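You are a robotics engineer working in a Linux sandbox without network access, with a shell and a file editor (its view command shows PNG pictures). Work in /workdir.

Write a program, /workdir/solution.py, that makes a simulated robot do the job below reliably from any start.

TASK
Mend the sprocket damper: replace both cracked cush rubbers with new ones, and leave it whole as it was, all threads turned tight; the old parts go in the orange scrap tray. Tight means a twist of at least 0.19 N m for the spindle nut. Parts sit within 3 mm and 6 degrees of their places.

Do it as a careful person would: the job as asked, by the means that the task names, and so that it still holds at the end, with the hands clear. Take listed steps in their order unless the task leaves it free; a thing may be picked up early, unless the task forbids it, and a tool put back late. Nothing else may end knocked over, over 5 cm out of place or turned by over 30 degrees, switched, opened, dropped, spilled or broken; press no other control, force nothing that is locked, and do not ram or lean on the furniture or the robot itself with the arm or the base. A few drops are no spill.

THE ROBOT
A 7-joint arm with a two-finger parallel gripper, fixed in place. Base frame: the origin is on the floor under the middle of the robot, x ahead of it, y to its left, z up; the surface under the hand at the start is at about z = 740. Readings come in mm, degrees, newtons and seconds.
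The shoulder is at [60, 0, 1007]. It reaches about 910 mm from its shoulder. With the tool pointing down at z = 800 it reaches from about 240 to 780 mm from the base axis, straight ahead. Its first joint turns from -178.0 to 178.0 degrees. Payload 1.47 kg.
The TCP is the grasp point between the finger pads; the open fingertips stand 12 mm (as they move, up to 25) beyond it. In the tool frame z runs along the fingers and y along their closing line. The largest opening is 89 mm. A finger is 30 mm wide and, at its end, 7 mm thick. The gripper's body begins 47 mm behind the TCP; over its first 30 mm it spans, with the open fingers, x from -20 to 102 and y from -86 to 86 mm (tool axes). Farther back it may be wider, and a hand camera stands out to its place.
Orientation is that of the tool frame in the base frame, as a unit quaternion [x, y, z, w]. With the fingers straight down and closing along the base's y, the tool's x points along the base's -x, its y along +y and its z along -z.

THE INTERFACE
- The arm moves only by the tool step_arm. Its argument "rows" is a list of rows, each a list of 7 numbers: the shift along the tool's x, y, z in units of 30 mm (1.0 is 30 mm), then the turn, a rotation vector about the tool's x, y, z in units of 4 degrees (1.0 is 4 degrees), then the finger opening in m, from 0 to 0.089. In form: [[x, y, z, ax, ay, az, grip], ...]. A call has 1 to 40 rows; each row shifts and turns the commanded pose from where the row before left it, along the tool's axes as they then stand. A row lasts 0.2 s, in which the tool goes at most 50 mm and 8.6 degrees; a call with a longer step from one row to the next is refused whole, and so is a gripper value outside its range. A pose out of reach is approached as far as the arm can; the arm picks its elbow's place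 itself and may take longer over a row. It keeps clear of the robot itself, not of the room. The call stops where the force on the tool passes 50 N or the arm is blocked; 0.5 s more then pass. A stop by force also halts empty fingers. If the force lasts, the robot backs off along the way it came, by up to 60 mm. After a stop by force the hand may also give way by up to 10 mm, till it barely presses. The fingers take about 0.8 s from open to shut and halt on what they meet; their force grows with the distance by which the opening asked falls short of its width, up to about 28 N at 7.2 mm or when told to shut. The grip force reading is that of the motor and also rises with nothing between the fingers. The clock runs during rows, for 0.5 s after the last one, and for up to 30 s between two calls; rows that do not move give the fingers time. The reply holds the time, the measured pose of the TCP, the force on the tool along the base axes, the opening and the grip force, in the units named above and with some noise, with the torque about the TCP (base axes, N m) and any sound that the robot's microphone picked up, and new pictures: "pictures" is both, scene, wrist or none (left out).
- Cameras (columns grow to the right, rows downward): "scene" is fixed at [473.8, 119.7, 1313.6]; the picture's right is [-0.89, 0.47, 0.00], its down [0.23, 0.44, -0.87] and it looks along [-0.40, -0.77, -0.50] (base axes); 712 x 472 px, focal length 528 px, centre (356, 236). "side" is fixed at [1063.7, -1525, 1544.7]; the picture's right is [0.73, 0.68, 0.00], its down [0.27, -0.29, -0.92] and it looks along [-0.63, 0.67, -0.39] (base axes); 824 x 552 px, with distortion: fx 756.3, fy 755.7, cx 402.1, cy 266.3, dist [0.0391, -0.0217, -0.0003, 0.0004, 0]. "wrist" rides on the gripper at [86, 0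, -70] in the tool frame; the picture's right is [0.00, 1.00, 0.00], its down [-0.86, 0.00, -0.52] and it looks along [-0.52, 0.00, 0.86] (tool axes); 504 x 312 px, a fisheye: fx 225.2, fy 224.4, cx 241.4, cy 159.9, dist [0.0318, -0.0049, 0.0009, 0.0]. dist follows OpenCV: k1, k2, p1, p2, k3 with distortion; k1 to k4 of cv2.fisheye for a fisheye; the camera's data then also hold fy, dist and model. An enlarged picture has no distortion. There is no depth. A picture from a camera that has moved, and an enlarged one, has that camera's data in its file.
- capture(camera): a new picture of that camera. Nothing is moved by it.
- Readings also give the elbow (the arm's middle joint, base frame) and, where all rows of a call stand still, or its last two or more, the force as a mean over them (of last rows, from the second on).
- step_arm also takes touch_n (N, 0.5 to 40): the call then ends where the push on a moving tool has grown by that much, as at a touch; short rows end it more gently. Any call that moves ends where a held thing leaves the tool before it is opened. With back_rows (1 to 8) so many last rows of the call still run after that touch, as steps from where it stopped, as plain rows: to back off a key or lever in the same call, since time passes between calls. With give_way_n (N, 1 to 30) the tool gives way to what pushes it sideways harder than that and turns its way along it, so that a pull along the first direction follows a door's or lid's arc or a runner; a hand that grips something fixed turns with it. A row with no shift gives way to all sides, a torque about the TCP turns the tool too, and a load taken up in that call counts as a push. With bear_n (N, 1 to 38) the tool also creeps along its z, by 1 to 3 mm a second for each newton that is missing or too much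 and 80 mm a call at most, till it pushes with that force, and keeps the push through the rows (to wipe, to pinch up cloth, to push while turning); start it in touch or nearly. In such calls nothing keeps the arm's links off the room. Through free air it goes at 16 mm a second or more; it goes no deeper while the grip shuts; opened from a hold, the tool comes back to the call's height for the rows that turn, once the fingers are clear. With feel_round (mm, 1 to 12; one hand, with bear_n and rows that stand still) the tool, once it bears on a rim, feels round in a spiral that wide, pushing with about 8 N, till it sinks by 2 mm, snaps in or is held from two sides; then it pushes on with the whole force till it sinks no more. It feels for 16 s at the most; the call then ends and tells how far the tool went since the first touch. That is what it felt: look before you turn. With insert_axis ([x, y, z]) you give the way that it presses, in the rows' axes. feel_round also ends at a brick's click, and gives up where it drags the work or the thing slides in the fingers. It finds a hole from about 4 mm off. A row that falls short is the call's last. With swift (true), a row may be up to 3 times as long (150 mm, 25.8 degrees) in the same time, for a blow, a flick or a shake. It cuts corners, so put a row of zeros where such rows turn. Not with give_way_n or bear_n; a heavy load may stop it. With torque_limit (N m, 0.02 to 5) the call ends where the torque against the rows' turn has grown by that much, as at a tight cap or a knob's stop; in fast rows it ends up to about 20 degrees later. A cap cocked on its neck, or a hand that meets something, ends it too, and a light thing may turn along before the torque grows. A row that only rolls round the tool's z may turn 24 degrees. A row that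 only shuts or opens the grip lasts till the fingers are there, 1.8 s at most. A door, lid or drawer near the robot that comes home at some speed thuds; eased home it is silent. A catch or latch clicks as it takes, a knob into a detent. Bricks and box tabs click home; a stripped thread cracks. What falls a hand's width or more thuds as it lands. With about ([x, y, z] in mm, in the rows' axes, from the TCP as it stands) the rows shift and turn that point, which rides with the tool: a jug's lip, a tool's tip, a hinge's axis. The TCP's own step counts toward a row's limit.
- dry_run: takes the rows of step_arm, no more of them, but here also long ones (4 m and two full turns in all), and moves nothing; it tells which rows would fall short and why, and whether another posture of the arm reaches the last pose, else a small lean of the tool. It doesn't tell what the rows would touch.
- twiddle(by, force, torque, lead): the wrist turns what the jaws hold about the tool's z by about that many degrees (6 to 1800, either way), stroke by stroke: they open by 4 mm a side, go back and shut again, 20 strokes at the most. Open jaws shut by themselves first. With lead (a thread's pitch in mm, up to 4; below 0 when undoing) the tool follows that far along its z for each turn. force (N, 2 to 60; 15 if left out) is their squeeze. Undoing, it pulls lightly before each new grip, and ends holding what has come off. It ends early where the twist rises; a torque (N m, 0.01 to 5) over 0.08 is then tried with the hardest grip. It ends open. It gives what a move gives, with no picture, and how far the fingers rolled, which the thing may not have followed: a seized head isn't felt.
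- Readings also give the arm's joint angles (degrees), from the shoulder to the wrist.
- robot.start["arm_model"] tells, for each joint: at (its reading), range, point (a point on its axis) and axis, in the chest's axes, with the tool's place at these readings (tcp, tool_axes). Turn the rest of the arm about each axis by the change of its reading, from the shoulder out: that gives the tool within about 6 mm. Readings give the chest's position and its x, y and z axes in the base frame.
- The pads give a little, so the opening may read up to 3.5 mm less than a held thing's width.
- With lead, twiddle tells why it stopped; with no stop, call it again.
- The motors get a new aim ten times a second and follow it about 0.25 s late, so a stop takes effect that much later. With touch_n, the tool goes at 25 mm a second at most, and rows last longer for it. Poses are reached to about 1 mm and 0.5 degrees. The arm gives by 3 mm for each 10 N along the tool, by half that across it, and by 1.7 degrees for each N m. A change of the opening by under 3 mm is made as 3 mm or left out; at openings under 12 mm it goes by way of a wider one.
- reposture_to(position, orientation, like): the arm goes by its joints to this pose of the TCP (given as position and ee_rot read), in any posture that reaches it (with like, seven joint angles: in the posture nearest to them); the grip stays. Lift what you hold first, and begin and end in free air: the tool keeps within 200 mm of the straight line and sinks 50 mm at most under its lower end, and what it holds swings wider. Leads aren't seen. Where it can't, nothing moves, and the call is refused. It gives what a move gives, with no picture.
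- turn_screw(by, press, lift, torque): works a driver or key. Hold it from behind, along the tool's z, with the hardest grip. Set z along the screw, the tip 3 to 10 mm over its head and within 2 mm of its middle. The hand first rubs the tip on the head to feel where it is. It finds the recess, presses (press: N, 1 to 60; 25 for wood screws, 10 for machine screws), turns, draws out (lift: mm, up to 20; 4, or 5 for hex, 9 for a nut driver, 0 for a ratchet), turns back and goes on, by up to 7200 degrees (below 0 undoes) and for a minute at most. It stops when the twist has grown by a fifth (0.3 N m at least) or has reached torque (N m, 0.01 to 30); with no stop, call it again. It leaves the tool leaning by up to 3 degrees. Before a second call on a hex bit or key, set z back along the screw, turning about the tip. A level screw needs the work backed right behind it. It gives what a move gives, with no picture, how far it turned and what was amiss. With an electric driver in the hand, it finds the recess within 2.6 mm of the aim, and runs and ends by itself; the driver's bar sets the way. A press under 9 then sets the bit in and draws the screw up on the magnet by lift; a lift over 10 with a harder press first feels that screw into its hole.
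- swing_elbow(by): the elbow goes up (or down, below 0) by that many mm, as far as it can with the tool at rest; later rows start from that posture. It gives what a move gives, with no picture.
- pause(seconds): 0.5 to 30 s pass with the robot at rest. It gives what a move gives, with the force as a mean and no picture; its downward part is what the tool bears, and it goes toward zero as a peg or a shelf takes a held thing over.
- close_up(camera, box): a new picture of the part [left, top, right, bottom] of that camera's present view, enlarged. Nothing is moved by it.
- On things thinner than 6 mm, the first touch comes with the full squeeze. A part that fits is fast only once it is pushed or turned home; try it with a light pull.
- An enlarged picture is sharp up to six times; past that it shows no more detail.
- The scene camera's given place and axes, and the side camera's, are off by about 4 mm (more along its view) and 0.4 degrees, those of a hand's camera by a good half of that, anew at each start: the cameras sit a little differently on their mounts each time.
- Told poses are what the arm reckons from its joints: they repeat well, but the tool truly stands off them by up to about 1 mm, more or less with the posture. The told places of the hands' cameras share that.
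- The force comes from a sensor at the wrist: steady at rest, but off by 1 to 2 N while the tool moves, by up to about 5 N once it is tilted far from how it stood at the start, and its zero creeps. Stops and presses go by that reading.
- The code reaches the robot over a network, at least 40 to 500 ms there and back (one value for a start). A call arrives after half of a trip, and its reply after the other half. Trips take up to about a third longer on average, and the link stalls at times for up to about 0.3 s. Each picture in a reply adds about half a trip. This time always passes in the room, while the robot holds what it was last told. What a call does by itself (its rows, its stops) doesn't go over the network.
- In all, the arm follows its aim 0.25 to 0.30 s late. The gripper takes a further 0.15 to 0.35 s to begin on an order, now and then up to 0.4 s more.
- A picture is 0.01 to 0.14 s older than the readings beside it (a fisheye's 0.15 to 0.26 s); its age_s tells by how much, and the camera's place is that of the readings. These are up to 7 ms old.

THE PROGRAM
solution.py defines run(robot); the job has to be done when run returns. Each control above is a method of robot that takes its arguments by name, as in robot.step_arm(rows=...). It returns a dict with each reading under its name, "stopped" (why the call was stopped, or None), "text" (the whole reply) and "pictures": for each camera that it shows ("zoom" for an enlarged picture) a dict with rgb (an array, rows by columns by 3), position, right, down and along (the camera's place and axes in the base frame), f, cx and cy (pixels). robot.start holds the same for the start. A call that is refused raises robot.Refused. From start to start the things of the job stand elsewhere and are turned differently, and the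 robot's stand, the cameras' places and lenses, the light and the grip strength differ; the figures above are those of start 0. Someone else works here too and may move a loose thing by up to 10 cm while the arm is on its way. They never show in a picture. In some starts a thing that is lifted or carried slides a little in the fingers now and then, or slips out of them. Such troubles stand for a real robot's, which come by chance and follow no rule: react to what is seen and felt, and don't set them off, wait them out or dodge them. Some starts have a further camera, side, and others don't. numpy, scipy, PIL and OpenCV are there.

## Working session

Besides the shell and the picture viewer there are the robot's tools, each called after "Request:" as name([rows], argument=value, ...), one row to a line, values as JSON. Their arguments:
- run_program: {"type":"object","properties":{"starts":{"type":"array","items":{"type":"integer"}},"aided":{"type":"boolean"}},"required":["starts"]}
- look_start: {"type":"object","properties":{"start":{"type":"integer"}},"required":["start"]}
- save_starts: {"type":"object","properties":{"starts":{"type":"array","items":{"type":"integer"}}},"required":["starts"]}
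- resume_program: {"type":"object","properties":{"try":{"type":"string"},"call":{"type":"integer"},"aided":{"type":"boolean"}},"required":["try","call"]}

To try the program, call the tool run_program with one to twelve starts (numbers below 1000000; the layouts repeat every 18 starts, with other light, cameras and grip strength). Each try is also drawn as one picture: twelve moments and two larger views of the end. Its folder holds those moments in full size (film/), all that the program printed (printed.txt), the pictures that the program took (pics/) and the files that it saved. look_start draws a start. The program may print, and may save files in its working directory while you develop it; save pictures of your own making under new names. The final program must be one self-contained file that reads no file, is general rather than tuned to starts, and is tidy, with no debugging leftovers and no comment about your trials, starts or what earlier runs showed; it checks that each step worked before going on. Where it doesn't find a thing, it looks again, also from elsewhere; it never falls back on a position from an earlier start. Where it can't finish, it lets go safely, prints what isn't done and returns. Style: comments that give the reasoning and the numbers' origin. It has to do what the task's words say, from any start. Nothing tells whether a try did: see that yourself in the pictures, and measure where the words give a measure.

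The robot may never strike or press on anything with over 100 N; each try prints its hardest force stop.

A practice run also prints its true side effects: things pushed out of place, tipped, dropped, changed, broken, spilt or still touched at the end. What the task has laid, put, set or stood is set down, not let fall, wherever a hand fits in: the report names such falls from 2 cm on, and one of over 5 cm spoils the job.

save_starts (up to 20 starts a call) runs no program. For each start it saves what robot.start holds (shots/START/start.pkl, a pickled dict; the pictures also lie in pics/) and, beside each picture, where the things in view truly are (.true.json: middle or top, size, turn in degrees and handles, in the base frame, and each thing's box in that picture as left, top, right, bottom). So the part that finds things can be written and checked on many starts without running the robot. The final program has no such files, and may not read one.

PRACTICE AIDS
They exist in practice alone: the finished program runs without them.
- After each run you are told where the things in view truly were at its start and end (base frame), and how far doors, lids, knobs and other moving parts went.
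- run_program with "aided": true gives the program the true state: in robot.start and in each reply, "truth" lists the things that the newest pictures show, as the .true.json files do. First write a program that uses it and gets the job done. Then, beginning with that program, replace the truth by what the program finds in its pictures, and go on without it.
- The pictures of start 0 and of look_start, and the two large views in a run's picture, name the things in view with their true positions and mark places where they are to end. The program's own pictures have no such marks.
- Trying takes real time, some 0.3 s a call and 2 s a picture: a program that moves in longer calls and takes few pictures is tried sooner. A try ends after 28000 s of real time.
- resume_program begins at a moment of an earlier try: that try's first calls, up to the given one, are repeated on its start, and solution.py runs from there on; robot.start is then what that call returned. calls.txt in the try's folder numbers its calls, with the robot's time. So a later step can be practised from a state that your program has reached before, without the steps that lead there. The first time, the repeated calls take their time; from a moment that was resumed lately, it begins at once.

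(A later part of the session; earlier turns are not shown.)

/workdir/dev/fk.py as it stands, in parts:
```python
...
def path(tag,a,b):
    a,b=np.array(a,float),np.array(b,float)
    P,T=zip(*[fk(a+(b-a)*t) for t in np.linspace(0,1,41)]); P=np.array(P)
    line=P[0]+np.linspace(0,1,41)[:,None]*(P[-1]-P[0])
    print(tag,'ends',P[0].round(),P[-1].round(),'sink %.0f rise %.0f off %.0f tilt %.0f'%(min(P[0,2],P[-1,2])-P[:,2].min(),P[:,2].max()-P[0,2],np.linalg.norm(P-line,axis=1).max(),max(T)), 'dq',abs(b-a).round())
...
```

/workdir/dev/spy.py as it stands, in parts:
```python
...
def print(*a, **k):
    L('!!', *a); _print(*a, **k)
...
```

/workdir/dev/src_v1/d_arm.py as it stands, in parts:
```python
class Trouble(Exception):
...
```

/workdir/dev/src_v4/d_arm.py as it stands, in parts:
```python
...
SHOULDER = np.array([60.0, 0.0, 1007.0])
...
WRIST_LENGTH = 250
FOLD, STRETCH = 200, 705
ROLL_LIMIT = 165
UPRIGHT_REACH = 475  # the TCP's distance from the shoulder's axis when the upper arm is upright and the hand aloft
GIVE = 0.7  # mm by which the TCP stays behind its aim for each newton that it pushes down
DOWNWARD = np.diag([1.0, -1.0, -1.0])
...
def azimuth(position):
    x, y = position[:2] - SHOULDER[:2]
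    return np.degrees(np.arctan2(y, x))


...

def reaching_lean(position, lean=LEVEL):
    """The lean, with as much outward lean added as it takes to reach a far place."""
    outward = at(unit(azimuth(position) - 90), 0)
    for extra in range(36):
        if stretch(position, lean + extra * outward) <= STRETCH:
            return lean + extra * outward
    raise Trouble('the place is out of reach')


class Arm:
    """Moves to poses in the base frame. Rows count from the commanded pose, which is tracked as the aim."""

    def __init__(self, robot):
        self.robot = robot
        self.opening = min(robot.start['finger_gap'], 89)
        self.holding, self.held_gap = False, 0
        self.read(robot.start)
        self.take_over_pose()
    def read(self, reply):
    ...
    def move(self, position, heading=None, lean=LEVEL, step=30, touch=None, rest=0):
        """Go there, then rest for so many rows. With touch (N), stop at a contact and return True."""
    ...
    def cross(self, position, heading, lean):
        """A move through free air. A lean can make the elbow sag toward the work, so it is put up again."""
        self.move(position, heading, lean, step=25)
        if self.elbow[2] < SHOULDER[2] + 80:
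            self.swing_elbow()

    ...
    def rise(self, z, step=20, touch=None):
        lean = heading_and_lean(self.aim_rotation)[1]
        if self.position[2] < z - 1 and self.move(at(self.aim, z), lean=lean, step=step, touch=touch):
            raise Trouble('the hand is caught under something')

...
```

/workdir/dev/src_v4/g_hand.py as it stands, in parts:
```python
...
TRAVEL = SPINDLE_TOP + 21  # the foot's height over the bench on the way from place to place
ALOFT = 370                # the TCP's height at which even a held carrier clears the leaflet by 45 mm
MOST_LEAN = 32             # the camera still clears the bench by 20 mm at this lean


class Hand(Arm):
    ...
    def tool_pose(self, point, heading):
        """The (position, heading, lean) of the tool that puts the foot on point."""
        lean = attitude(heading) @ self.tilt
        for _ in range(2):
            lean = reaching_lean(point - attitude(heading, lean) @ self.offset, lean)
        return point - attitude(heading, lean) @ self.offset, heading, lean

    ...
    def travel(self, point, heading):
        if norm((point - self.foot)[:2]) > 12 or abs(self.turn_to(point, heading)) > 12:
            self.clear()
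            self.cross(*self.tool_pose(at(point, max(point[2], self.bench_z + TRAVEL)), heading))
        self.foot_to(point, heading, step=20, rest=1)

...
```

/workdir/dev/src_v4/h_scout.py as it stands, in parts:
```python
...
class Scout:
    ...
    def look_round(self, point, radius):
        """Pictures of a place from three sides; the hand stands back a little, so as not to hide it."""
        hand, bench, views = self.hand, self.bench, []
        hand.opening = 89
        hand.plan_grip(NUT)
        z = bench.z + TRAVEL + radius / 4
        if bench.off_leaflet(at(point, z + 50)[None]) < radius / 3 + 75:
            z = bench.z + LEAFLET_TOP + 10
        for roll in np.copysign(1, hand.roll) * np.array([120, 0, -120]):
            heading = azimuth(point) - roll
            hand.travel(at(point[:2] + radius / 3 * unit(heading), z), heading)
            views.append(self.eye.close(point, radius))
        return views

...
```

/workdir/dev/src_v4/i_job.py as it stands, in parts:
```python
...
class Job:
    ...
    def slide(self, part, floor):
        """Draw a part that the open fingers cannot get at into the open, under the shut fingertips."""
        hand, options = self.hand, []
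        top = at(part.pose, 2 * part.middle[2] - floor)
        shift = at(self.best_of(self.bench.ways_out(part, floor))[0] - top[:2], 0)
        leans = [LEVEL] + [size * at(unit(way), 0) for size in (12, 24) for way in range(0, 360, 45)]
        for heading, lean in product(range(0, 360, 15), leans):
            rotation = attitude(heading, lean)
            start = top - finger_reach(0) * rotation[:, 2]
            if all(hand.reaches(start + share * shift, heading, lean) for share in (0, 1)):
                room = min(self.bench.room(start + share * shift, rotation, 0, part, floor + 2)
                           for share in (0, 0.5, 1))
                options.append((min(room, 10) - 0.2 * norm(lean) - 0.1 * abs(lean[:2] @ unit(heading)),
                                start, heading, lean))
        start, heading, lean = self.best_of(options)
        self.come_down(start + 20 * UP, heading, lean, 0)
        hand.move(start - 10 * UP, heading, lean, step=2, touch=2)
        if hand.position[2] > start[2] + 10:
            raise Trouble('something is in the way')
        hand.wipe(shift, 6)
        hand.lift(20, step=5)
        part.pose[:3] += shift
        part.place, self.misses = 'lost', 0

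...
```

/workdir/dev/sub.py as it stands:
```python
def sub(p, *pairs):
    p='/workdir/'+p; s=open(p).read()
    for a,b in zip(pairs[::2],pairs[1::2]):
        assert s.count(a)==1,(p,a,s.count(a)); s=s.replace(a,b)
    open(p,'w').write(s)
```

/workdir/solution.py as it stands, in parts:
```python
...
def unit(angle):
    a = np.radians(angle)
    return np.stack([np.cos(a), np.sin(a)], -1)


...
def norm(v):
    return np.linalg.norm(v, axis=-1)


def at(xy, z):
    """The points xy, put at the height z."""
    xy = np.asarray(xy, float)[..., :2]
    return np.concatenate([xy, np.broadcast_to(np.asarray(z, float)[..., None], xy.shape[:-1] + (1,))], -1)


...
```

Request:
run_program(starts=[172,173,174,175,176,177,178,179,180,181,182,183])

```text
start 172: the program ran to its end; ended at 879 s after 300 calls; force stops 0; side effects: none; picture: runs/056_start172/film.png
truly, at the start (base frame, mm): black cush rubber middle [496.0, 107.0, 753.0], turned -139.0 degrees; black cush rubber middle [549.0, 256.0, 819.0], turned -90.0 degrees; black cush rubber middle [658.0, 126.0, 753.0], turned 6.0 degrees; black cush rubber middle [599.0, 188.0, 819.0], turned -90.0 degrees; sprocket carrier middle [585.0, 230.0, 840.0], turned -90.0 degrees; wheel spacer middle [585.0, 230.0, 874.0], turned -90.0 degrees; spindle washer middle [585.0, 230.0, 884.0], turned -90.0 degrees; spindle nut middle [585.0, 230.0, 893.0], turned -90.0 degrees; cracked cush rubber middle [599.0, 272.0, 819.0], turned -90.0 degrees; cracked cush rubber middle [549.0, 204.0, 819.0], turned -90.0 degrees; w scrap top [605.0, 6.0, 744.0], turned -104.0 degrees; orange scrap tray middle [605.0, 6.0, 755.0], turned -104.0 degrees
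truly, at the end (base frame, mm): black cush rubber middle [599.0, 272.0, 819.0], turned -170.0 degrees; black cush rubber middle [549.0, 256.0, 819.0], turned -90.0 degrees; black cush rubber middle [550.0, 205.0, 819.0], turned -30.0 degrees; black cush rubber middle [599.0, 188.0, 819.0], turned -90.0 degrees; sprocket carrier middle [585.0, 230.0, 840.0], turned -91.0 degrees; wheel spacer middle [585.0, 230.0, 874.0], turned -88.0 degrees; spindle washer middle [585.0, 230.0, 884.0], turned -119.0 degrees; spindle nut middle [585.0, 230.0, 893.0], turned 134.0 degrees; cracked cush rubber middle [599.0, -19.0, 757.0], turned 63.0 degrees; cracked cush rubber middle [615.0, 35.0, 757.0], turned -82.0 degrees; w scrap top [605.0, 6.0, 744.0], turned -104.0 degrees; orange scrap tray middle [605.0, 6.0, 755.0], turned -104.0 degrees; sprocket damper leaflet middle [794.0, 265.0, 873.0], turned -88.0 degrees
Done: both rubbers are replaced, the nut is tight, and the old rubbers are in the tray.

start 173: the program ran to its end; ended at 920 s after 308 calls; force stops 0; side effects: none; picture: runs/056_start173/film.png
truly, at the start (base frame, mm): black cush rubber middle [435.0, 201.0, 753.0], turned -90.0 degrees; black cush rubber middle [656.0, 150.0, 819.0], turned 180.0 degrees; black cush rubber middle [469.0, 267.0, 753.0], turned 115.0 degrees; black cush rubber middle [588.0, 101.0, 819.0], turned 180.0 degrees; sprocket carrier middle [630.0, 115.0, 840.0], turned 180.0 degrees; wheel spacer middle [630.0, 115.0, 874.0], turned 180.0 degrees; spindle washer middle [630.0, 115.0, 884.0], turned 180.0 degrees; spindle nut middle [630.0, 115.0, 893.0], turned 180.0 degrees; cracked cush rubber middle [672.0, 101.0, 819.0], turned 180.0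 degrees; cracked cush rubber middle [604.0, 150.0, 819.0], turned 180.0 degrees; w scrap top [445.0, 91.0, 744.0], turned -173.0 degrees; orange scrap tray middle [445.0, 91.0, 755.0], turned -173.0 degrees
truly, at the end (base frame, mm): black cush rubber middle [672.0, 101.0, 819.0], turned -90.0 degrees; black cush rubber middle [656.0, 150.0, 819.0], turned -180.0 degrees; black cush rubber middle [604.0, 151.0, 819.0], turned 76.0 degrees; black cush rubber middle [588.0, 101.0, 819.0], turned 180.0 degrees; sprocket carrier middle [630.0, 115.0, 840.0], turned -180.0 degrees; wheel spacer middle [630.0, 115.0, 874.0], turned 133.0 degrees; spindle washer middle [629.0, 115.0, 884.0], turned 178.0 degrees; spindle nut middle [630.0, 115.0, 893.0], turned -71.0 degrees; cracked cush rubber middle [474.0, 95.0, 757.0], turned -178.0 degrees; cracked cush rubber middle [420.0, 87.0, 757.0], turned -90.0 degrees; w scrap top [445.0, 91.0, 744.0], turned -173.0 degrees; orange scrap tray middle [445.0, 91.0, 755.0], turned -173.0 degrees; sprocket damper leaflet middle [645.0, -89.0, 873.0], turned 178.0 degrees
Done: both rubbers are replaced, the nut is tight, and the old rubbers are in the tray.

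start 174: the program ran to its end; ended at 932 s after 308 calls; force stops 0; side effects: none; picture: runs/056_start174/film.png
truly, at the start (base frame, mm): black cush rubber middle [460.0, -360.0, 819.0], turned 135.0 degrees; black cush rubber middle [388.0, -40.0, 753.0], turned 107.0 degrees; black cush rubber middle [535.0, -322.0, 819.0], turned 135.0 degrees; black cush rubber middle [423.0, -80.0, 753.0], turned -134.0 degrees; sprocket carrier middle [492.0, -329.0, 840.0], turned 135.0 degrees; wheel spacer middle [492.0, -329.0, 874.0], turned 135.0 degrees; spindle washer middle [492.0, -329.0, 884.0], turned 135.0 degrees; spindle nut middle [492.0, -329.0, 893.0], turned 135.0 degrees; cracked cush rubber middle [511.0, -368.0, 819.0], turned 135.0 degrees; cracked cush rubber middle [498.0, -285.0, 819.0], turned 135.0 degrees; w scrap top [356.0, -173.0, 744.0], turned 140.0 degrees; sprocket damper leaflet middle [349.0, -487.0, 873.0], turned 135.0 degrees; engine leaflet middle [307.0, -754.0, 873.0], turned -45.0 degrees; copper head gasket middle [-67.0, -626.0, 765.0], turned -45.0 degrees; cylinder head middle [35.0, -714.0, 758.0], turned -45.0 degrees
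truly, at the end (base frame, mm): black cush rubber middle [512.0, -368.0, 819.0], turned 85.0 degrees; black cush rubber middle [535.0, -322.0, 819.0], turned 135.0 degrees; black cush rubber middle [499.0, -285.0, 819.0], turned 2.0 degrees; sprocket carrier middle [492.0, -328.0, 840.0], turned 135.0 degrees; wheel spacer middle [491.0, -328.0, 874.0], turned 174.0 degrees; spindle washer middle [491.0, -328.0, 884.0], turned -163.0 degrees; spindle nut middle [492.0, -329.0, 893.0], turned 94.0 degrees; cracked cush rubber middle [339.0, -160.0, 757.0], turned 127.0 degrees; cracked cush rubber middle [379.0, -192.0, 757.0], turned -135.0 degrees; w scrap top [356.0, -173.0, 744.0], turned 140.0 degrees; orange scrap tray middle [356.0, -173.0, 755.0], turned 140.0 degrees; sprocket damper leaflet middle [349.0, -487.0, 873.0], turned 135.0 degrees
Done: both rubbers are replaced, the nut is tight, and the old rubbers are in the tray.

start 175: the program ran to its end; ended at 1020 s after 355 calls; force stops 0; side effects: none; picture: runs/056_start175/film.png
truly, at the start (base frame, mm): black cush rubber middle [529.0, 330.0, 819.0], turned -90.0 degrees; black cush rubber middle [348.0, 343.0, 753.0], turned -135.0 degrees; black cush rubber middle [449.0, 356.0, 819.0], turned -90.0 degrees; black cush rubber middle [323.0, 153.0, 753.0], turned -39.0 degrees; black cush rubber middle [499.0, 288.0, 819.0], turned -90.0 degrees; sprocket carrier middle [485.0, 330.0, 840.0], turned -90.0 degrees; wheel spacer middle [485.0, 330.0, 874.0], turned -90.0 degrees; spindle washer middle [485.0, 330.0, 884.0], turned -90.0 degrees; spindle nut middle [485.0, 330.0, 893.0], turned -90.0 degrees; cracked cush rubber middle [499.0, 372.0, 819.0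], turned -90.0 degrees; cracked cush rubber middle [449.0, 304.0, 819.0], turned -90.0 degrees; w scrap top [461.0, 143.0, 744.0], turned 111.0 degrees; orange scrap tray middle [461.0, 143.0, 755.0], turned 111.0 degrees
truly, at the end (base frame, mm): black cush rubber middle [529.0, 330.0, 819.0], turned -90.0 degrees; black cush rubber middle [450.0, 304.0, 819.0], turned -9.0 degrees; black cush rubber middle [449.0, 356.0, 819.0], turned -90.0 degrees; black cush rubber middle [499.0, 372.0, 819.0], turned -50.0 degrees; black cush rubber middle [499.0, 288.0, 819.0], turned -90.0 degrees; sprocket carrier middle [485.0, 330.0, 840.0], turned -90.0 degrees; wheel spacer middle [485.0, 330.0, 874.0], turned -44.0 degrees; spindle washer middle [485.0, 330.0, 884.0], turned -165.0 degrees; spindle nut middle [485.0, 330.0, 893.0], turned 178.0 degrees; cracked cush rubber middle [473.0, 119.0, 757.0], turned -80.0 degrees; cracked cush rubber middle [462.0, 172.0, 757.0], turned -48.0 degrees; w scrap top [461.0, 143.0, 744.0], turned 111.0 degrees; orange scrap tray middle [461.0, 143.0, 755.0], turned 111.0 degrees; sprocket damper leaflet middle [699.0, 314.0, 873.0], turned -91.0 degrees
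washer: it slipped out of the fingers
nut: the fingers shut to 0.0 mm
Done: both rubbers are replaced, the nut is tight, and the old rubbers are in the tray.

start 176: the program ran to its end; ended at 1175 s after 388 calls; force stops 0; side effects: none; picture: runs/056_start176/film.png
truly, at the start (base frame, mm): black cush rubber middle [47.0, -606.0, 753.0], turned 17.0 degrees; black cush rubber middle [216.0, -561.0, 819.0], turned -135.0 degrees; black cush rubber middle [-66.0, -697.0, 753.0], turned -89.0 degrees; black cush rubber middle [203.0, -644.0, 819.0], turned -135.0 degrees; sprocket carrier middle [223.0, -604.0, 840.0], turned -135.0 degrees; wheel spacer middle [223.0, -604.0, 874.0], turned -135.0 degrees; spindle washer middle [223.0, -604.0, 884.0], turned -135.0 degrees; spindle nut middle [223.0, -604.0, 893.0], turned -135.0 degrees; cracked cush rubber middle [262.0, -584.0, 819.0], turned -135.0 degrees; cracked cush rubber middle [180.0, -598.0, 819.0], turned -135.0 degrees; w scrap top [62.0, -756.0, 744.0], turned -43.0 degrees; orange scrap tray middle [62.0, -756.0, 755.0], turned -43.0 degrees
truly, at the end (base frame, mm): black cush rubber middle [262.0, -585.0, 819.0], turned -73.0 degrees; black cush rubber middle [216.0, -561.0, 819.0], turned -135.0 degrees; black cush rubber middle [180.0, -597.0, 819.0], turned -26.0 degrees; black cush rubber middle [203.0, -644.0, 819.0], turned -135.0 degrees; sprocket carrier middle [223.0, -604.0, 840.0], turned -136.0 degrees; wheel spacer middle [224.0, -605.0, 874.0], turned 166.0 degrees; spindle washer middle [223.0, -604.0, 884.0], turned -69.0 degrees; spindle nut middle [223.0, -604.0, 893.0], turned 33.0 degrees; cracked cush rubber middle [59.0, -726.0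, 757.0], turned -45.0 degrees; cracked cush rubber middle [89.0, -770.0, 757.0], turned -66.0 degrees; w scrap top [62.0, -756.0, 744.0], turned -43.0 degrees; orange scrap tray middle [62.0, -756.0, 755.0], turned -43.0 degrees; sprocket damper leaflet middle [347.0, -773.0, 873.0], turned -137.0 degrees
washer: it slipped out of the fingers
washer: the fingers shut to 0.0 mm
Done: both rubbers are replaced, the nut is tight, and the old rubbers are in the tray.

start 177: the program ran to its end; ended at 895 s after 299 calls; force stops 0; side effects: none; picture: runs/056_start177/film.png
truly, at the start (base frame, mm): black cush rubber middle [665.0, 247.0, 753.0], turned 84.0 degrees; black cush rubber middle [656.0, 151.0, 819.0], turned 180.0 degrees; black cush rubber middle [500.0, 211.0, 753.0], turned 103.0 degrees; black cush rubber middle [588.0, 101.0, 819.0], turned 180.0 degrees; sprocket carrier middle [630.0, 115.0, 840.0], turned 180.0 degrees; wheel spacer middle [630.0, 115.0, 874.0], turned 180.0 degrees; spindle washer middle [630.0, 115.0, 884.0], turned -180.0 degrees; spindle nut middle [630.0, 115.0, 893.0], turned -180.0 degrees; cracked cush rubber middle [672.0, 101.0, 819.0], turned 180.0 degrees; cracked cush rubber middle [604.0, 151.0, 819.0], turned 180.0 degrees; w scrap top [441.0, 94.0, 744.0], turned 16.0 degrees; orange scrap tray middle [441.0, 94.0, 755.0], turned 16.0 degrees
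truly, at the end (base frame, mm): black cush rubber middle [605.0, 151.0, 819.0], turned 175.0 degrees; black cush rubber middle [656.0, 151.0, 819.0], turned 180.0 degrees; black cush rubber middle [672.0, 102.0, 819.0], turned 118.0 degrees; black cush rubber middle [588.0, 101.0, 819.0], turned 180.0 degrees; sprocket carrier middle [630.0, 115.0, 840.0], turned -180.0 degrees; wheel spacer middle [630.0, 115.0, 874.0], turned 162.0 degrees; spindle washer middle [630.0, 115.0, 884.0], turned 98.0 degrees; spindle nut middle [630.0, 115.0, 893.0], turned -132.0 degrees; cracked cush rubber middle [470.0, 103.0, 757.0], turned -173.0 degrees; cracked cush rubber middle [415.0, 88.0, 757.0], turned 40.0 degrees; w scrap top [441.0, 94.0, 744.0], turned 16.0 degrees; orange scrap tray middle [441.0, 94.0, 755.0], turned 16.0 degrees; sprocket damper leaflet middle [618.0, -98.0, 873.0], turned 180.0 degrees
Done: both rubbers are replaced, the nut is tight, and the old rubbers are in the tray.

start 178: the program ran to its end; ended at 911 s after 313 calls; force stops 0; side effects: none; picture: runs/056_start178/film.png
truly, at the start (base frame, mm): black cush rubber middle [553.0, -259.0, 753.0], turned -39.0 degrees; black cush rubber middle [535.0, -393.0, 819.0], turned 135.0 degrees; black cush rubber middle [404.0, -112.0, 753.0], turned -126.0 degrees; black cush rubber middle [452.0, -379.0, 819.0], turned 135.0 degrees; sprocket carrier middle [492.0, -399.0, 840.0], turned 135.0 degrees; wheel spacer middle [492.0, -399.0, 874.0], turned 135.0 degrees; spindle washer middle [492.0, -399.0, 884.0], turned 135.0 degrees; spindle nut middle [492.0, -399.0, 893.0], turned 135.0 degrees; cracked cush rubber middle [498.0, -356.0, 819.0], turned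 135.0 degrees; w scrap top [342.0, -253.0, 744.0], turned -178.0 degrees; orange scrap tray middle [342.0, -253.0, 755.0], turned -178.0 degrees
truly, at the end (base frame, mm): black cush rubber middle [499.0, -356.0, 819.0], turned -94.0 degrees; black cush rubber middle [535.0, -393.0, 819.0], turned 135.0 degrees; black cush rubber middle [511.0, -439.0, 819.0], turned -90.0 degrees; black cush rubber middle [452.0, -379.0, 819.0], turned 135.0 degrees; sprocket carrier middle [491.0, -399.0, 840.0], turned 135.0 degrees; wheel spacer middle [492.0, -399.0, 874.0], turned 156.0 degrees; spindle washer middle [492.0, -399.0, 884.0], turned -141.0 degrees; spindle nut middle [492.0, -399.0, 893.0], turned -177.0 degrees; cracked cush rubber middle [372.0, -252.0, 757.0], turned 165.0 degrees; cracked cush rubber middle [319.0, -253.0, 757.0], turned -96.0 degrees; w scrap top [342.0, -253.0, 744.0], turned -178.0 degrees; orange scrap tray middle [342.0, -253.0, 755.0], turned -178.0 degrees; sprocket damper leaflet middle [317.0, -530.0, 873.0], turned 137.0 degrees
Done: both rubbers are replaced, the nut is tight, and the old rubbers are in the tray.

start 179: the program ran to its end; ended at 1390 s after 683 calls; force stops 0; side effects: none; picture: runs/056_start179/film.png
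truly, at the start (base frame, mm): black cush rubber middle [201.0, 621.0, 753.0], turned -65.0 degrees; black cush rubber middle [322.0, 606.0, 819.0], turned -135.0 degrees; black cush rubber middle [262.0, 731.0, 753.0], turned -27.0 degrees; sprocket carrier middle [329.0, 562.0, 840.0], turned -135.0 degrees; wheel spacer middle [329.0, 562.0, 874.0], turned -135.0 degrees; spindle washer middle [329.0, 562.0, 884.0], turned -135.0 degrees; spindle nut middle [329.0, 562.0, 893.0], turned -135.0 degrees; cracked cush rubber middle [368.0, 582.0, 819.0], turned -135.0 degrees; cracked cush rubber middle [285.0, 569.0, 819.0], turned -135.0 degrees; w scrap top [130.0, 490.0, 744.0], turned -126.0 degrees; orange scrap tray middle [130.0, 490.0, 755.0], turned -126.0 degrees; sprocket damper leaflet middle [463.0, 402.0, 873.0], turned -132.0 degrees
truly, at the end (base frame, mm): black cush rubber middle [360.0, 531.0, 819.0], turned -135.0 degrees; black cush rubber middle [201.0, 621.0, 753.0], turned -65.0 degrees; black cush rubber middle [322.0, 606.0, 819.0], turned -135.0 degrees; black cush rubber middle [419.0, 746.0, 753.0], turned -55.0 degrees; black cush rubber middle [309.0, 523.0, 819.0], turned -135.0 degrees; sprocket carrier middle [252.0, 419.0, 766.0], turned -137.0 degrees; wheel spacer middle [134.0, 362.0, 748.0], turned -172.0 degrees; spindle washer middle [28.0, 512.0, 742.0], turned 150.0 degrees; spindle nut middle [140.0, 616.0, 747.0], turned -50.0 degrees; cracked cush rubber middle [116.0, 470.0, 757.0], turned -80.0 degrees; cracked cush rubber middle [146.0, 513.0, 757.0], turned -100.0 degrees; w scrap top [130.0, 490.0, 744.0], turned -126.0 degrees; sprocket damper leaflet middle [463.0, 402.0, 873.0], turned -132.0 degrees
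new rubber: it slipped out of the fingers
new rubber: the place is out of reach
new rubber: the place is out of reach
new rubber: the place is out of reach
new rubber: the place is out of reach
new rubber: the place is out of reach
new rubber: the place is out of reach
new rubber: the place is out of reach
new rubber: the place is out of reach
new rubber: the place is out of reach
new rubber: the place is out of reach
new rubber: the place is out of reach
new rubber: the place is out of reach
Not done: the new rubber could not be brought to its place. the new rubber is not fitted; the new rubber is not fitted; the carrier is not fitted; the spacer is not fitted; the washer is not fitted; the nut is not fitted

start 180: the program ran to its end; ended at 988 s after 334 calls; force stops 0; side effects: none; picture: runs/056_start180/film.png
truly, at the start (base frame, mm): black cush rubber middle [193.0, -469.0, 753.0], turned -89.0 degrees; black cush rubber middle [100.0, -606.0, 819.0], turned 90.0 degrees; black cush rubber middle [205.0, -296.0, 753.0], turned -70.0 degrees; black cush rubber middle [51.0, -538.0, 819.0], turned 90.0 degrees; sprocket carrier middle [65.0, -580.0, 840.0], turned 90.0 degrees; wheel spacer middle [65.0, -580.0, 874.0], turned 90.0 degrees; spindle washer middle [65.0, -580.0, 884.0], turned 90.0 degrees; spindle nut middle [65.0, -580.0, 893.0], turned 90.0 degrees; cracked cush rubber middle [100.0, -554.0, 819.0], turned 90.0 degrees; w scrap top [89.0, -394.0, 744.0], turned 86.0 degrees; orange scrap tray middle [89.0, -394.0, 755.0], turned 86.0 degrees
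truly, at the end (base frame, mm): black cush rubber middle [100.0, -555.0, 819.0], turned -154.0 degrees; black cush rubber middle [100.0, -606.0, 819.0], turned 90.0 degrees; black cush rubber middle [51.0, -622.0, 819.0], turned -44.0 degrees; black cush rubber middle [51.0, -538.0, 819.0], turned 90.0 degrees; sprocket carrier middle [65.0, -580.0, 840.0], turned 90.0 degrees; wheel spacer middle [65.0, -580.0, 874.0], turned 108.0 degrees; spindle washer middle [65.0, -580.0, 884.0], turned -5.0 degrees; spindle nut middle [65.0, -580.0, 893.0], turned 176.0 degrees; cracked cush rubber middle [80.0, -371.0, 757.0], turned 72.0 degrees; cracked cush rubber middle [87.0, -421.0, 757.0], turned -14.0 degrees; w scrap top [89.0, -394.0, 744.0], turned 86.0 degrees; orange scrap tray middle [89.0, -394.0, 755.0], turned 86.0 degrees; sprocket damper leaflet middle [-136.0, -497.0, 873.0], turned 90.0 degrees
nut: it slipped out of the fingers
Done: both rubbers are replaced, the nut is tight, and the old rubbers are in the tray.

start 181: the program ran to its end; ended at 965 s after 351 calls; force stops 0; side effects: none; picture: runs/056_start181/film.png
truly, at the start (base frame, mm): black cush rubber middle [274.0, -343.0, 753.0], turned 85.0 degrees; black cush rubber middle [506.0, -400.0, 819.0], turned 180.0 degrees; black cush rubber middle [462.0, -289.0, 753.0], turned 10.0 degrees; black cush rubber middle [438.0, -449.0, 819.0], turned 180.0 degrees; sprocket carrier middle [480.0, -435.0, 840.0], turned 180.0 degrees; wheel spacer middle [480.0, -435.0, 874.0], turned 180.0 degrees; spindle washer middle [480.0, -435.0, 884.0], turned 180.0 degrees; spindle nut middle [480.0, -435.0, 893.0], turned 180.0 degrees; cracked cush rubber middle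 [522.0, -449.0, 819.0], turned 180.0 degrees; cracked cush rubber middle [454.0, -399.0, 819.0], turned 180.0 degrees; w scrap top [260.0, -463.0, 744.0], turned -179.0 degrees; orange scrap tray middle [260.0, -463.0, 755.0], turned -179.0 degrees; sprocket damper leaflet middle [431.0, -647.0, 873.0], turned 179.0 degrees
truly, at the end (base frame, mm): black cush rubber middle [522.0, -449.0, 819.0], turned 74.0 degrees; black cush rubber middle [506.0, -400.0, 819.0], turned 180.0 degrees; black cush rubber middle [455.0, -400.0, 819.0], turned 0.0 degrees; black cush rubber middle [438.0, -449.0, 819.0], turned 180.0 degrees; sprocket carrier middle [480.0, -435.0, 840.0], turned -180.0 degrees; wheel spacer middle [479.0, -435.0, 874.0], turned -113.0 degrees; spindle washer middle [480.0, -435.0, 884.0], turned -146.0 degrees; spindle nut middle [480.0, -435.0, 893.0], turned -68.0 degrees; cracked cush rubber middle [287.0, -474.0, 757.0], turned 167.0 degrees; cracked cush rubber middle [236.0, -465.0, 757.0], turned 85.0 degrees; w scrap top [260.0, -463.0, 744.0], turned -179.0 degrees; orange scrap tray middle [260.0, -463.0, 755.0], turned -179.0 degrees; sprocket damper leaflet middle [431.0, -647.0, 873.0], turned 179.0 degrees
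spacer: it slipped out of the fingers
washer: it slipped out of the fingers
Done: both rubbers are replaced, the nut is tight, and the old rubbers are in the tray.

start 182: the program ran to its end; ended at 968 s after 336 calls; force stops 0; side effects: none; picture: runs/056_start182/film.png
truly, at the start (base frame, mm): black cush rubber middle [421.0, 49.0, 753.0], turned 73.0 degrees; black cush rubber middle [420.0, 286.0, 819.0], turned -45.0 degrees; black cush rubber middle [409.0, 126.0, 753.0], turned 167.0 degrees; sprocket carrier middle [463.0, 293.0, 840.0], turned -45.0 degrees; wheel spacer middle [463.0, 293.0, 874.0], turned -45.0 degrees; spindle washer middle [463.0, 293.0, 884.0], turned -45.0 degrees; spindle nut middle [463.0, 293.0, 893.0], turned -45.0 degrees; cracked cush rubber middle [443.0, 333.0, 819.0], turned -45.0 degrees; cracked cush rubber middle [456.0, 250.0, 819.0], turned -45.0 degrees; w scrap top [562.0, 124.0, 744.0], turned -48.0 degrees
truly, at the end (base frame, mm): black cush rubber middle [457.0, 250.0, 819.0], turned 39.0 degrees; black cush rubber middle [420.0, 287.0, 819.0], turned -45.0 degrees; black cush rubber middle [443.0, 333.0, 819.0], turned -100.0 degrees; sprocket carrier middle [463.0, 293.0, 840.0], turned -45.0 degrees; wheel spacer middle [463.0, 294.0, 874.0], turned -157.0 degrees; spindle washer middle [464.0, 293.0, 884.0], turned -51.0 degrees; spindle nut middle [463.0, 293.0, 893.0], turned -141.0 degrees; cracked cush rubber middle [583.0, 107.0, 757.0], turned 118.0 degrees; cracked cush rubber middle [546.0, 145.0, 757.0], turned -24.0 degrees; w scrap top [562.0, 124.0, 744.0], turned -48.0 degrees; orange scrap tray middle [562.0, 124.0, 755.0], turned -48.0 degrees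; sprocket damper leaflet middle [598.0, 443.0, 873.0], turned -47.0 degrees
new rubber: the fingers shut to 0.0 mm
Done: both rubbers are replaced, the nut is tight, and the old rubbers are in the tray.

start 183: the program ran to its end; ended at 936 s after 342 calls; force stops 0; side effects: none; picture: runs/056_start183/film.png
truly, at the start (base frame, mm): black cush rubber middle [408.0, -61.0, 753.0], turned -42.0 degrees; black cush rubber middle [535.0, -322.0, 819.0], turned 135.0 degrees; black cush rubber middle [492.0, -157.0, 753.0], turned -136.0 degrees; black cush rubber middle [452.0, -309.0, 819.0], turned 135.0 degrees; sprocket carrier middle [492.0, -329.0, 840.0], turned 135.0 degrees; wheel spacer middle [492.0, -329.0, 874.0], turned 135.0 degrees; spindle washer middle [492.0, -329.0, 884.0], turned 135.0 degrees; spindle nut middle [492.0, -329.0, 893.0], turned 135.0 degrees; cracked cush rubber middle [511.0, -368.0, 819.0], turned 135.0 degrees; cracked cush rubber middle [498.0, -285.0, 819.0], turned 135.0 degrees; w scrap top [350.0, -186.0, 744.0], turned 138.0 degrees; sprocket damper leaflet middle [327.0, -454.0, 873.0], turned 137.0 degrees; orange scrap tray middle [350.0, -186.0, 755.0], turned 138.0 degrees
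truly, at the end (base frame, mm): black cush rubber middle [512.0, -368.0, 819.0], turned -62.0 degrees; black cush rubber middle [535.0, -322.0, 819.0], turned 135.0 degrees; black cush rubber middle [499.0, -286.0, 819.0], turned -171.0 degrees; black cush rubber middle [452.0, -309.0, 819.0], turned 135.0 degrees; sprocket carrier middle [491.0, -329.0, 840.0], turned 135.0 degrees; wheel spacer middle [491.0, -328.0, 874.0], turned -162.0 degrees; spindle washer middle [492.0, -328.0, 884.0], turned -25.0 degrees; spindle nut middle [492.0, -329.0, 893.0], turned 94.0 degrees; cracked cush rubber middle [328.0, -166.0, 757.0], turned 127.0 degrees; cracked cush rubber middle [369.0, -203.0, 757.0], turned -16.0 degrees; w scrap top [350.0, -186.0, 744.0], turned 138.0 degrees; orange scrap tray middle [350.0, -186.0, 755.0], turned 138.0 degrees; sprocket damper leaflet middle [327.0, -454.0, 873.0], turned 137.0 degrees
spacer: it slipped out of the fingers
Done: both rubbers are replaced, the nut is tight, and the old rubbers are in the tray.
```

View /workdir/runs/056_start179/film.png

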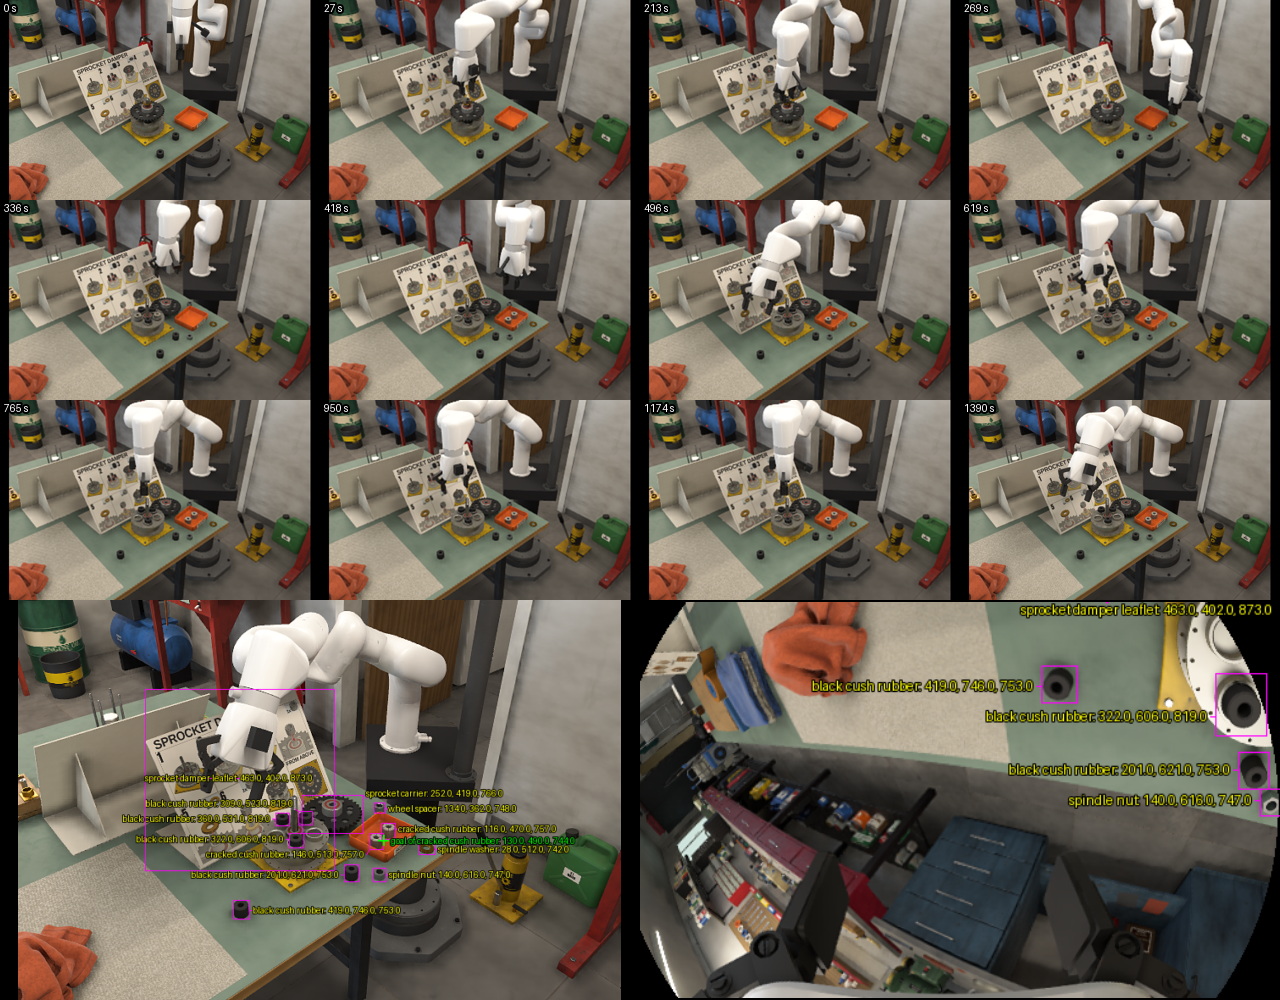

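```bash
cd /workdir && cp solution.py dev/final_056.py && md5sum solution.py runs/056_start179/solution.py && sed -n '185,262p' runs/056_start179/calls.txt | awk '{printf "%s:%s ", $1, substr($4,1,5)}'; echo; ls runs/056_start179/pics | grep png | sed -n '28,52p' | tr '\n' ' '; echo; cat dev/drop.py; echo ------; cat dev/hard.py
```

```text
a47227183a4e963350402bc0fe5efa19  solution.py
a47227183a4e963350402bc0fe5efa19  runs/056_start179/solution.py
185:step_ 186:step_ 187:captu 188:step_ 189:step_ 190:close 191:step_ 192:step_ 193:close 194:step_ 195:step_ 196:close 197:step_ 198:step_ 199:close 200:step_ 201:step_ 202:close 203:step_ 204:step_ 205:close 206:step_ 207:step_ 208:close 209:step_ 210:step_ 211:close 212:step_ 213:step_ 214:close 215:step_ 216:step_ 217:close 218:step_ 219:step_ 220:close 221:step_ 222:step_ 223:close 224:step_ 225:step_ 226:close 227:step_ 228:step_ 229:captu 230:step_ 231:step_ 232:close 233:step_ 234:step_ 235:close 236:step_ 237:step_ 238:close 239:step_ 240:step_ 241:close 242:step_ 243:step_ 244:close 245:step_ 246:step_ 247:close 248:step_ 249:step_ 250:close 251:step_ 252:step_ 253:close 254:step_ 255:step_ 256:close 257:step_ 258:step_ 259:close 260:step_ 261:step_ 262:close 
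165_zoom.png 174_wrist.png 178_zoom.png 181_zoom.png 184_zoom.png 187_zoom.png 191_zoom.png 194_zoom.png 197_zoom.png 200_zoom.png 203_zoom.png 207_zoom.png 210_wrist.png 213_zoom.png 216_zoom.png 219_zoom.png 223_zoom.png 226_zoom.png 229_zoom.png 232_zoom.png 235_zoom.png 239_zoom.png 242_zoom.png 245_zoom.png 248_zoom.png 

# ---------------- dev: let parts fall on purpose, to practise the recovery ----------------
_rng = None; _left = {}
PLAN = {'nut': ['hub', 'spindle'], 'washer': ['spindle'], 'spacer': ['spindle'], 'carrier': ['askew']}
def _drop(j, part, how):
    h, b, rng = j.hand, j.bench, _rng
    lean, z, heading = LEVEL, b.z + TRAVEL, None
    if how == 'side':
        xy = b.parking(part); z = b.z + 60; heading = azimuth(xy) + rng.choice([-90, 90])
        h.travel(at(xy, b.z + TRAVEL), heading)
        lean = at(unit(heading - 90), 0) * 66
        h.move(at(xy, b.z + TRAVEL + 20) - attitude(heading, lean) @ h.offset, heading, lean)
        h.move(at(xy, z) - attitude(heading, lean) @ h.offset, heading, lean, touch=4)
    elif how == 'askew':
        h.travel(at(b.hub + rng.uniform(-3, 3, 2), b.z + SPINDLE_TOP - 15), part.seat[3] - h.twist + rng.uniform(25, 36) * np.sign(h.roll_at(b.hub, h.heading)))
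    else:
        for _ in range(100):
            xy = {'hub': b.hub + rng.uniform(10, 55) * unit(rng.uniform(0, 360)), 'plate': b.hub + rng.uniform(85, 115) * unit(rng.uniform(0, 360)),
                  'tray': b.tray[:2] + rng.uniform(-45, 45, 2), 'spindle': b.hub + rng.uniform(-3, 3, 2)}[how]
            if b.lookup(b.inside, xy[None])[0] > 70: break
        h.travel(at(xy, z), azimuth(xy) + rng.uniform(-90, 90))
        if how in ('plate', 'tray'): h.foot_to(at(xy, b.z + (60 if part.kind is CARRIER else 110)), touch=3)
        h.move(h.position, lean=at(unit(rng.uniform(0, 360)) * rng.uniform(0, 15), 0))
    L('  DROP', part.name, how, h.foot)
    h.jaws(89); h.send([np.zeros(6)] * 5)
    if how == 'side':
        h.reckon(part); part.place = 'lost'
        h.move(h.position + 140 * UP, lean=lean, touch=10)
    raise Trouble('DROP')
def _dropping(name):
    f = getattr(Job, name)
    def g(j, part):
        global _rng
        if _rng is None: _rng = np.random.default_rng(int(abs(j.bench.hub[0]) * 1000))
        todo = _left.setdefault(part.name, list(PLAN.get(part.name, [])))
        if todo and j.square: _drop(j, part, todo.pop(0))
        return f(j, part)
    setattr(Job, name, g)
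_dropping('park'); _dropping('fit')

_take = Job.take_off; _once = set()
def _take2(j, part):
    if part.kind is RUBBER and 'r' not in _once or part.kind is WASHER and 'w' not in _once:
        _once.add('r' if part.kind is RUBBER else 'w'); raise Trouble('PRETEND')
    _take(j, part)
Job.take_off = _take2
------

# ---------------- dev: leave parts in hard places ----------------
PLAN = {'nut': ['behind', 'flip'], 'washer': ['far', 'wall'], 'spacer': ['corner']}
_rng = None; _left = {}; _flip = []
def _hard(j, part, how):
    h, b, rng = j.hand, j.bench, _rng
    side = turned(b.back, 90); pts = b.xy.reshape(-1, 2); far = norm(pts - SHOULDER[:2]); r = part.kind.radius
    free = b.clearance(at(pts, b.z + 1), part); inside = b.inside.ravel(); leaf = b.before_leaflet.ravel()
    tray = off_oblong(pts, b.tray, *TRAY_SIZE)
    ok = {'far': (abs(far - 740) < 15) & (free > 40) & (inside > 50) & (tray > 0),
          'wall': (abs(free - r - 2) < 2) & (inside > r + 2) & (leaf < 50) & (far < 720) & (tray > 0),
          'behind': (abs((pts - b.hub) @ b.back - 100) < 3) & (abs((pts - b.hub) @ side) < 50),
          'corner': (abs(abs(turned(pts - b.tray[:2], -b.tray[3])) - np.array(TRAY_SIZE) / 2 + r + 6).max(1) < 3) & (far < 760),
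          'flip': norm(pts - b.parking(part)) < 1}[how]
    if not ok.any(): return L('  DROP impossible', how)
    xy = pts[rng.choice(np.flatnonzero(ok))]
    if how == 'flip':
        heading = max(azimuth(xy) + np.array([-90, 90]), key=lambda a: unit(a) @ (b.hub - xy))
        h.travel(at(xy, b.z + TRAVEL), heading); lean = at(unit(heading - 90), 0) * 66
        h.move(at(xy, b.z + TRAVEL + 20) - attitude(heading, lean) @ h.offset, heading, lean)
        h.move(at(xy, b.z + 30) - attitude(heading, lean) @ h.offset, heading, lean, touch=4); _flip.append(1)
    else:
        lean = None
        for z in range(1, 190, 8):
            heading, room = j.best_heading(part, at(xy, b.z + z))
            if room > 3: break
        h.travel(at(xy, b.z + TRAVEL), heading); h.foot_to(at(xy, b.z + z + 2), step=5, touch=3)
    L('  DROP', part.name, how, h.foot)
    h.jaws(part.kind.opening); h.send([np.zeros(6)] * 5); h.reckon(part); part.place = 'lost'
    h.rise(b.z + 230, touch=10); j.setbacks = 0
    raise Trouble('DROP')
_place = Bench.place
def _place2(b, part, middle, rotation):
    _place(b, part, middle, rotation)
    if _flip and norm(part.lean) > 80: part.lean = -part.lean
Bench.place = _place2
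def _dropping(name):
    f = getattr(Job, name)
    def g(j, part):
        global _rng
        if _rng is None: _rng = np.random.default_rng(int(abs(j.bench.hub[0]) * 1000))
        todo = _left.setdefault(part.name, list(PLAN.get(part.name, [])))
        if todo and j.square and (name == 'fit' or len(todo) == len(PLAN[part.name])): _hard(j, part, todo.pop(0))
        if name == 'fit' and part.kind is NUT: j.scout.eye.wide(); L('  DROP? nut tilt', (_true('nut', j.hand.foot) or {}).get('tilt'))
        return f(j, part)
    setattr(Job, name, g)
_dropping('park'); _dropping('fit')
```

```bash
cd /workdir && python - <<'E'
import sys; sys.path.insert(0,'dev')
from sub import sub
sub('src/d_arm.py',
'''ROLL_LIMIT = 165
''','''ROLL_LIMIT = 165
MOST_LEAN = 32  # the camera still clears the bench by 20 mm at this lean
''',
'''    raise Trouble('the place is out of reach')
''','''    raise Trouble('the place is out of reach')


def drawn_in(position, lean=MOST_LEAN):
    """The position, or the nearest one at its height that is reached with that much outward lean.
    The arm reaches less far high up than down at the bench."""
    up, out = WRIST_LENGTH * unit(lean)
    reach = np.sqrt(STRETCH ** 2 - (position[2] + up - SHOULDER[2]) ** 2) + out
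    return position - at(unit(azimuth(position)), 0) * max(norm((position - SHOULDER)[:2]) - reach, 0)
''',
'''        self.move(position, heading, lean, step=25)
        if self.elbow''','''        self.move(drawn_in(position), heading, lean, step=25)
        if self.elbow''',
'''self.move(at(self.aim, z), lean=lean, step=step, touch=touch):''','''self.move(drawn_in(at(self.aim, z)), lean=lean, step=step, touch=touch):''')
sub('src/g_hand.py',
'''MOST_LEAN = 32             # the camera still clears the bench by 20 mm at this lean
''','',
'''self.tool_pose(at(point, max(point[2], self.bench_z + TRAVEL)), heading))''','''self.tool_pose(drawn_in(at(point, max(point[2], self.bench_z + TRAVEL))), heading))''')
sub('src/h_scout.py',
'''        """Pictures of a place from three sides; the hand stands back a little, so as not to hide it."""''',
'''        """Pictures of a place from three sides; the hand stands back a little, so as not to hide it.
        A far place is looked at from nearer in, so that the leaning hand points at it."""''',
'''hand.travel(at(point[:2] + radius / 3 * unit(heading), z), heading)''','''hand.travel(drawn_in(at(point[:2] + radius / 3 * unit(heading), z), 20), heading)''')
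sub('src/i_job.py','''for size in (12, 24) for way''','''for size in (12, 24, MOST_LEAN) for way''')
h=open('dev/hard.py').read()
h=h.replace("PLAN = {'nut': ['behind', 'flip'], 'washer': ['far', 'wall'], 'spacer': ['corner']}","PLAN = {'nut': ['far'], 'washer': ['far'], 'spacer': ['far'], 'new rubber': ['far']}")
h=h.replace("(abs(far - 740) < 15) & (free > 40) & (inside > 50)","(abs(far - {'nut': 845, 'washer': 815, 'spacer': 800}.get(part.name, 830)) < 4) & (free > 40) & (inside > 45) & (leaf > 60)")
h=h.replace("h.travel(at(xy, b.z + TRAVEL), heading); h.foot_to","h.travel(at(xy, b.z + z + 50), heading); h.foot_to")
open('dev/far.py','w').write(h)
E
awk 'length>120' src/*.py; cat src/*.py dev/spy.py dev/far.py > solution.py && python -m py_compile solution.py && python - <<'E'
exec(open('/workdir/dev/final_056.py').read().split('class Arm')[0].split('def reaching_lean')[0]); 
s=open('/workdir/solution.py').read(); exec(s[s.index('MOST_LEAN ='):s.index('class Arm')])
for z in (770,790,850,955,1020,1110):
    p=drawn_in(np.array([960.,0,z])); print(z,(p[0]-60).round(),norm(reaching_lean(p)), (drawn_in(np.array([960.,0,z]),20)[0]-60).round())
E
```

```text
770 837.0 32.0 791.0
790 837.0 32.0 790.0
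850 835.0 32.0 786.0
955 819.0 32.0 766.0
1020 801.0 32.0 745.0
1110 763.0 32.0 704.0
```

Request:
run_program(starts=[179,148], aided=true)

```text
start 179: the program ran to its end; ended at 791 s after 315 calls; force stops 0; side effects: none; picture: runs/057_start179/film.png
truly, at the start (base frame, mm): black cush rubber middle [201.0, 621.0, 753.0], turned -65.0 degrees; black cush rubber middle [322.0, 606.0, 819.0], turned -135.0 degrees; black cush rubber middle [262.0, 731.0, 753.0], turned -27.0 degrees; sprocket carrier middle [329.0, 562.0, 840.0], turned -135.0 degrees; wheel spacer middle [329.0, 562.0, 874.0], turned -135.0 degrees; spindle washer middle [329.0, 562.0, 884.0], turned -135.0 degrees; spindle nut middle [329.0, 562.0, 893.0], turned -135.0 degrees; cracked cush rubber middle [368.0, 582.0, 819.0], turned -135.0 degrees; cracked cush rubber middle [285.0, 569.0, 819.0], turned -135.0 degrees; w scrap top [130.0, 490.0, 744.0], turned -126.0 degrees; orange scrap tray middle [130.0, 490.0, 755.0], turned -126.0 degrees; sprocket damper leaflet middle [463.0, 402.0, 873.0], turned -132.0 degrees
truly, at the end (base frame, mm): black cush rubber middle [201.0, 621.0, 753.0], turned -65.0 degrees; black cush rubber middle [322.0, 606.0, 819.0], turned -135.0 degrees; black cush rubber middle [262.0, 731.0, 753.0], turned -27.0 degrees; sprocket carrier middle [328.0, 562.0, 840.0], turned -135.0 degrees; wheel spacer middle [328.0, 562.0, 874.0], turned -136.0 degrees; spindle washer middle [411.0, 673.0, 742.0], turned 164.0 degrees; spindle nut middle [141.0, 615.0, 747.0], turned -50.0 degrees; cracked cush rubber middle [368.0, 582.0, 819.0], turned -135.0 degrees; cracked cush rubber middle [285.0, 569.0, 819.0], turned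 -135.0 degrees; w scrap top [130.0, 490.0, 744.0], turned -126.0 degrees; sprocket damper leaflet middle [463.0, 402.0, 873.0], turned -132.0 degrees; orange scrap tray middle [130.0, 490.0, 755.0], turned -126.0 degrees
nut: the place is out of reach
washer: it slipped out of the fingers
washer: the fingers shut to 0.0 mm
washer: stopped in row 2: the held thing left the tool; the commanded pose is now the measured one
washer: something is in the way
washer: the arm fell short of its aim
washer: something is in the way
washer: something is in the way
washer: the arm fell short of its aim
washer: something is in the way
washer: something is in the way
washer: something is in the way
washer: something is in the way
washer: the arm fell short of its aim
Not done: the washer could not be brought to its place. the new rubber is not fitted; the new rubber is not fitted; the carrier is not fitted; the spacer is not fitted; the washer is not fitted; the nut is not fitted

start 148: the program ran to its end; ended at 1131 s after 378 calls; force stops 0; side effects: none; picture: runs/057_start148/film.png
truly, at the start (base frame, mm): black cush rubber middle [-41.0, -548.0, 753.0], turned 71.0 degrees; black cush rubber middle [145.0, -561.0, 819.0], turned -135.0 degrees; black cush rubber middle [-128.0, -630.0, 753.0], turned 127.0 degrees; black cush rubber middle [132.0, -644.0, 819.0], turned -135.0 degrees; sprocket carrier middle [152.0, -605.0, 840.0], turned -135.0 degrees; wheel spacer middle [152.0, -605.0, 874.0], turned -135.0 degrees; spindle washer middle [152.0, -605.0, 884.0], turned -135.0 degrees; spindle nut middle [152.0, -605.0, 893.0], turned -135.0 degrees; cracked cush rubber middle [191.0, -585.0, 819.0], turned -135.0 degrees; cracked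 cush rubber middle [109.0, -598.0, 819.0], turned -135.0 degrees; w scrap top [35.0, -743.0, 744.0], turned -146.0 degrees; orange scrap tray middle [35.0, -743.0, 755.0], turned -146.0 degrees
truly, at the end (base frame, mm): black cush rubber middle [191.0, -585.0, 819.0], turned 41.0 degrees; black cush rubber middle [145.0, -561.0, 819.0], turned -135.0 degrees; black cush rubber middle [108.0, -598.0, 819.0], turned 94.0 degrees; black cush rubber middle [132.0, -644.0, 819.0], turned -135.0 degrees; sprocket carrier middle [152.0, -605.0, 840.0], turned -135.0 degrees; wheel spacer middle [152.0, -604.0, 874.0], turned -99.0 degrees; spindle washer middle [152.0, -605.0, 884.0], turned 73.0 degrees; spindle nut middle [152.0, -605.0, 893.0], turned 37.0 degrees; cracked cush rubber middle [47.0, -714.0, 757.0], turned -45.0 degrees; cracked cush rubber middle [4.0, -742.0, 757.0], turned -70.0 degrees; w scrap top [35.0, -743.0, 744.0], turned -146.0 degrees; orange scrap tray middle [35.0, -743.0, 755.0], turned -146.0 degrees; sprocket damper leaflet middle [306.0, -745.0, 873.0], turned -135.0 degrees
washer: it slipped out of the fingers
nut: the fingers shut to 0.0 mm
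Done: both rubbers are replaced, the nut is tight, and the old rubbers are in the tray.
```

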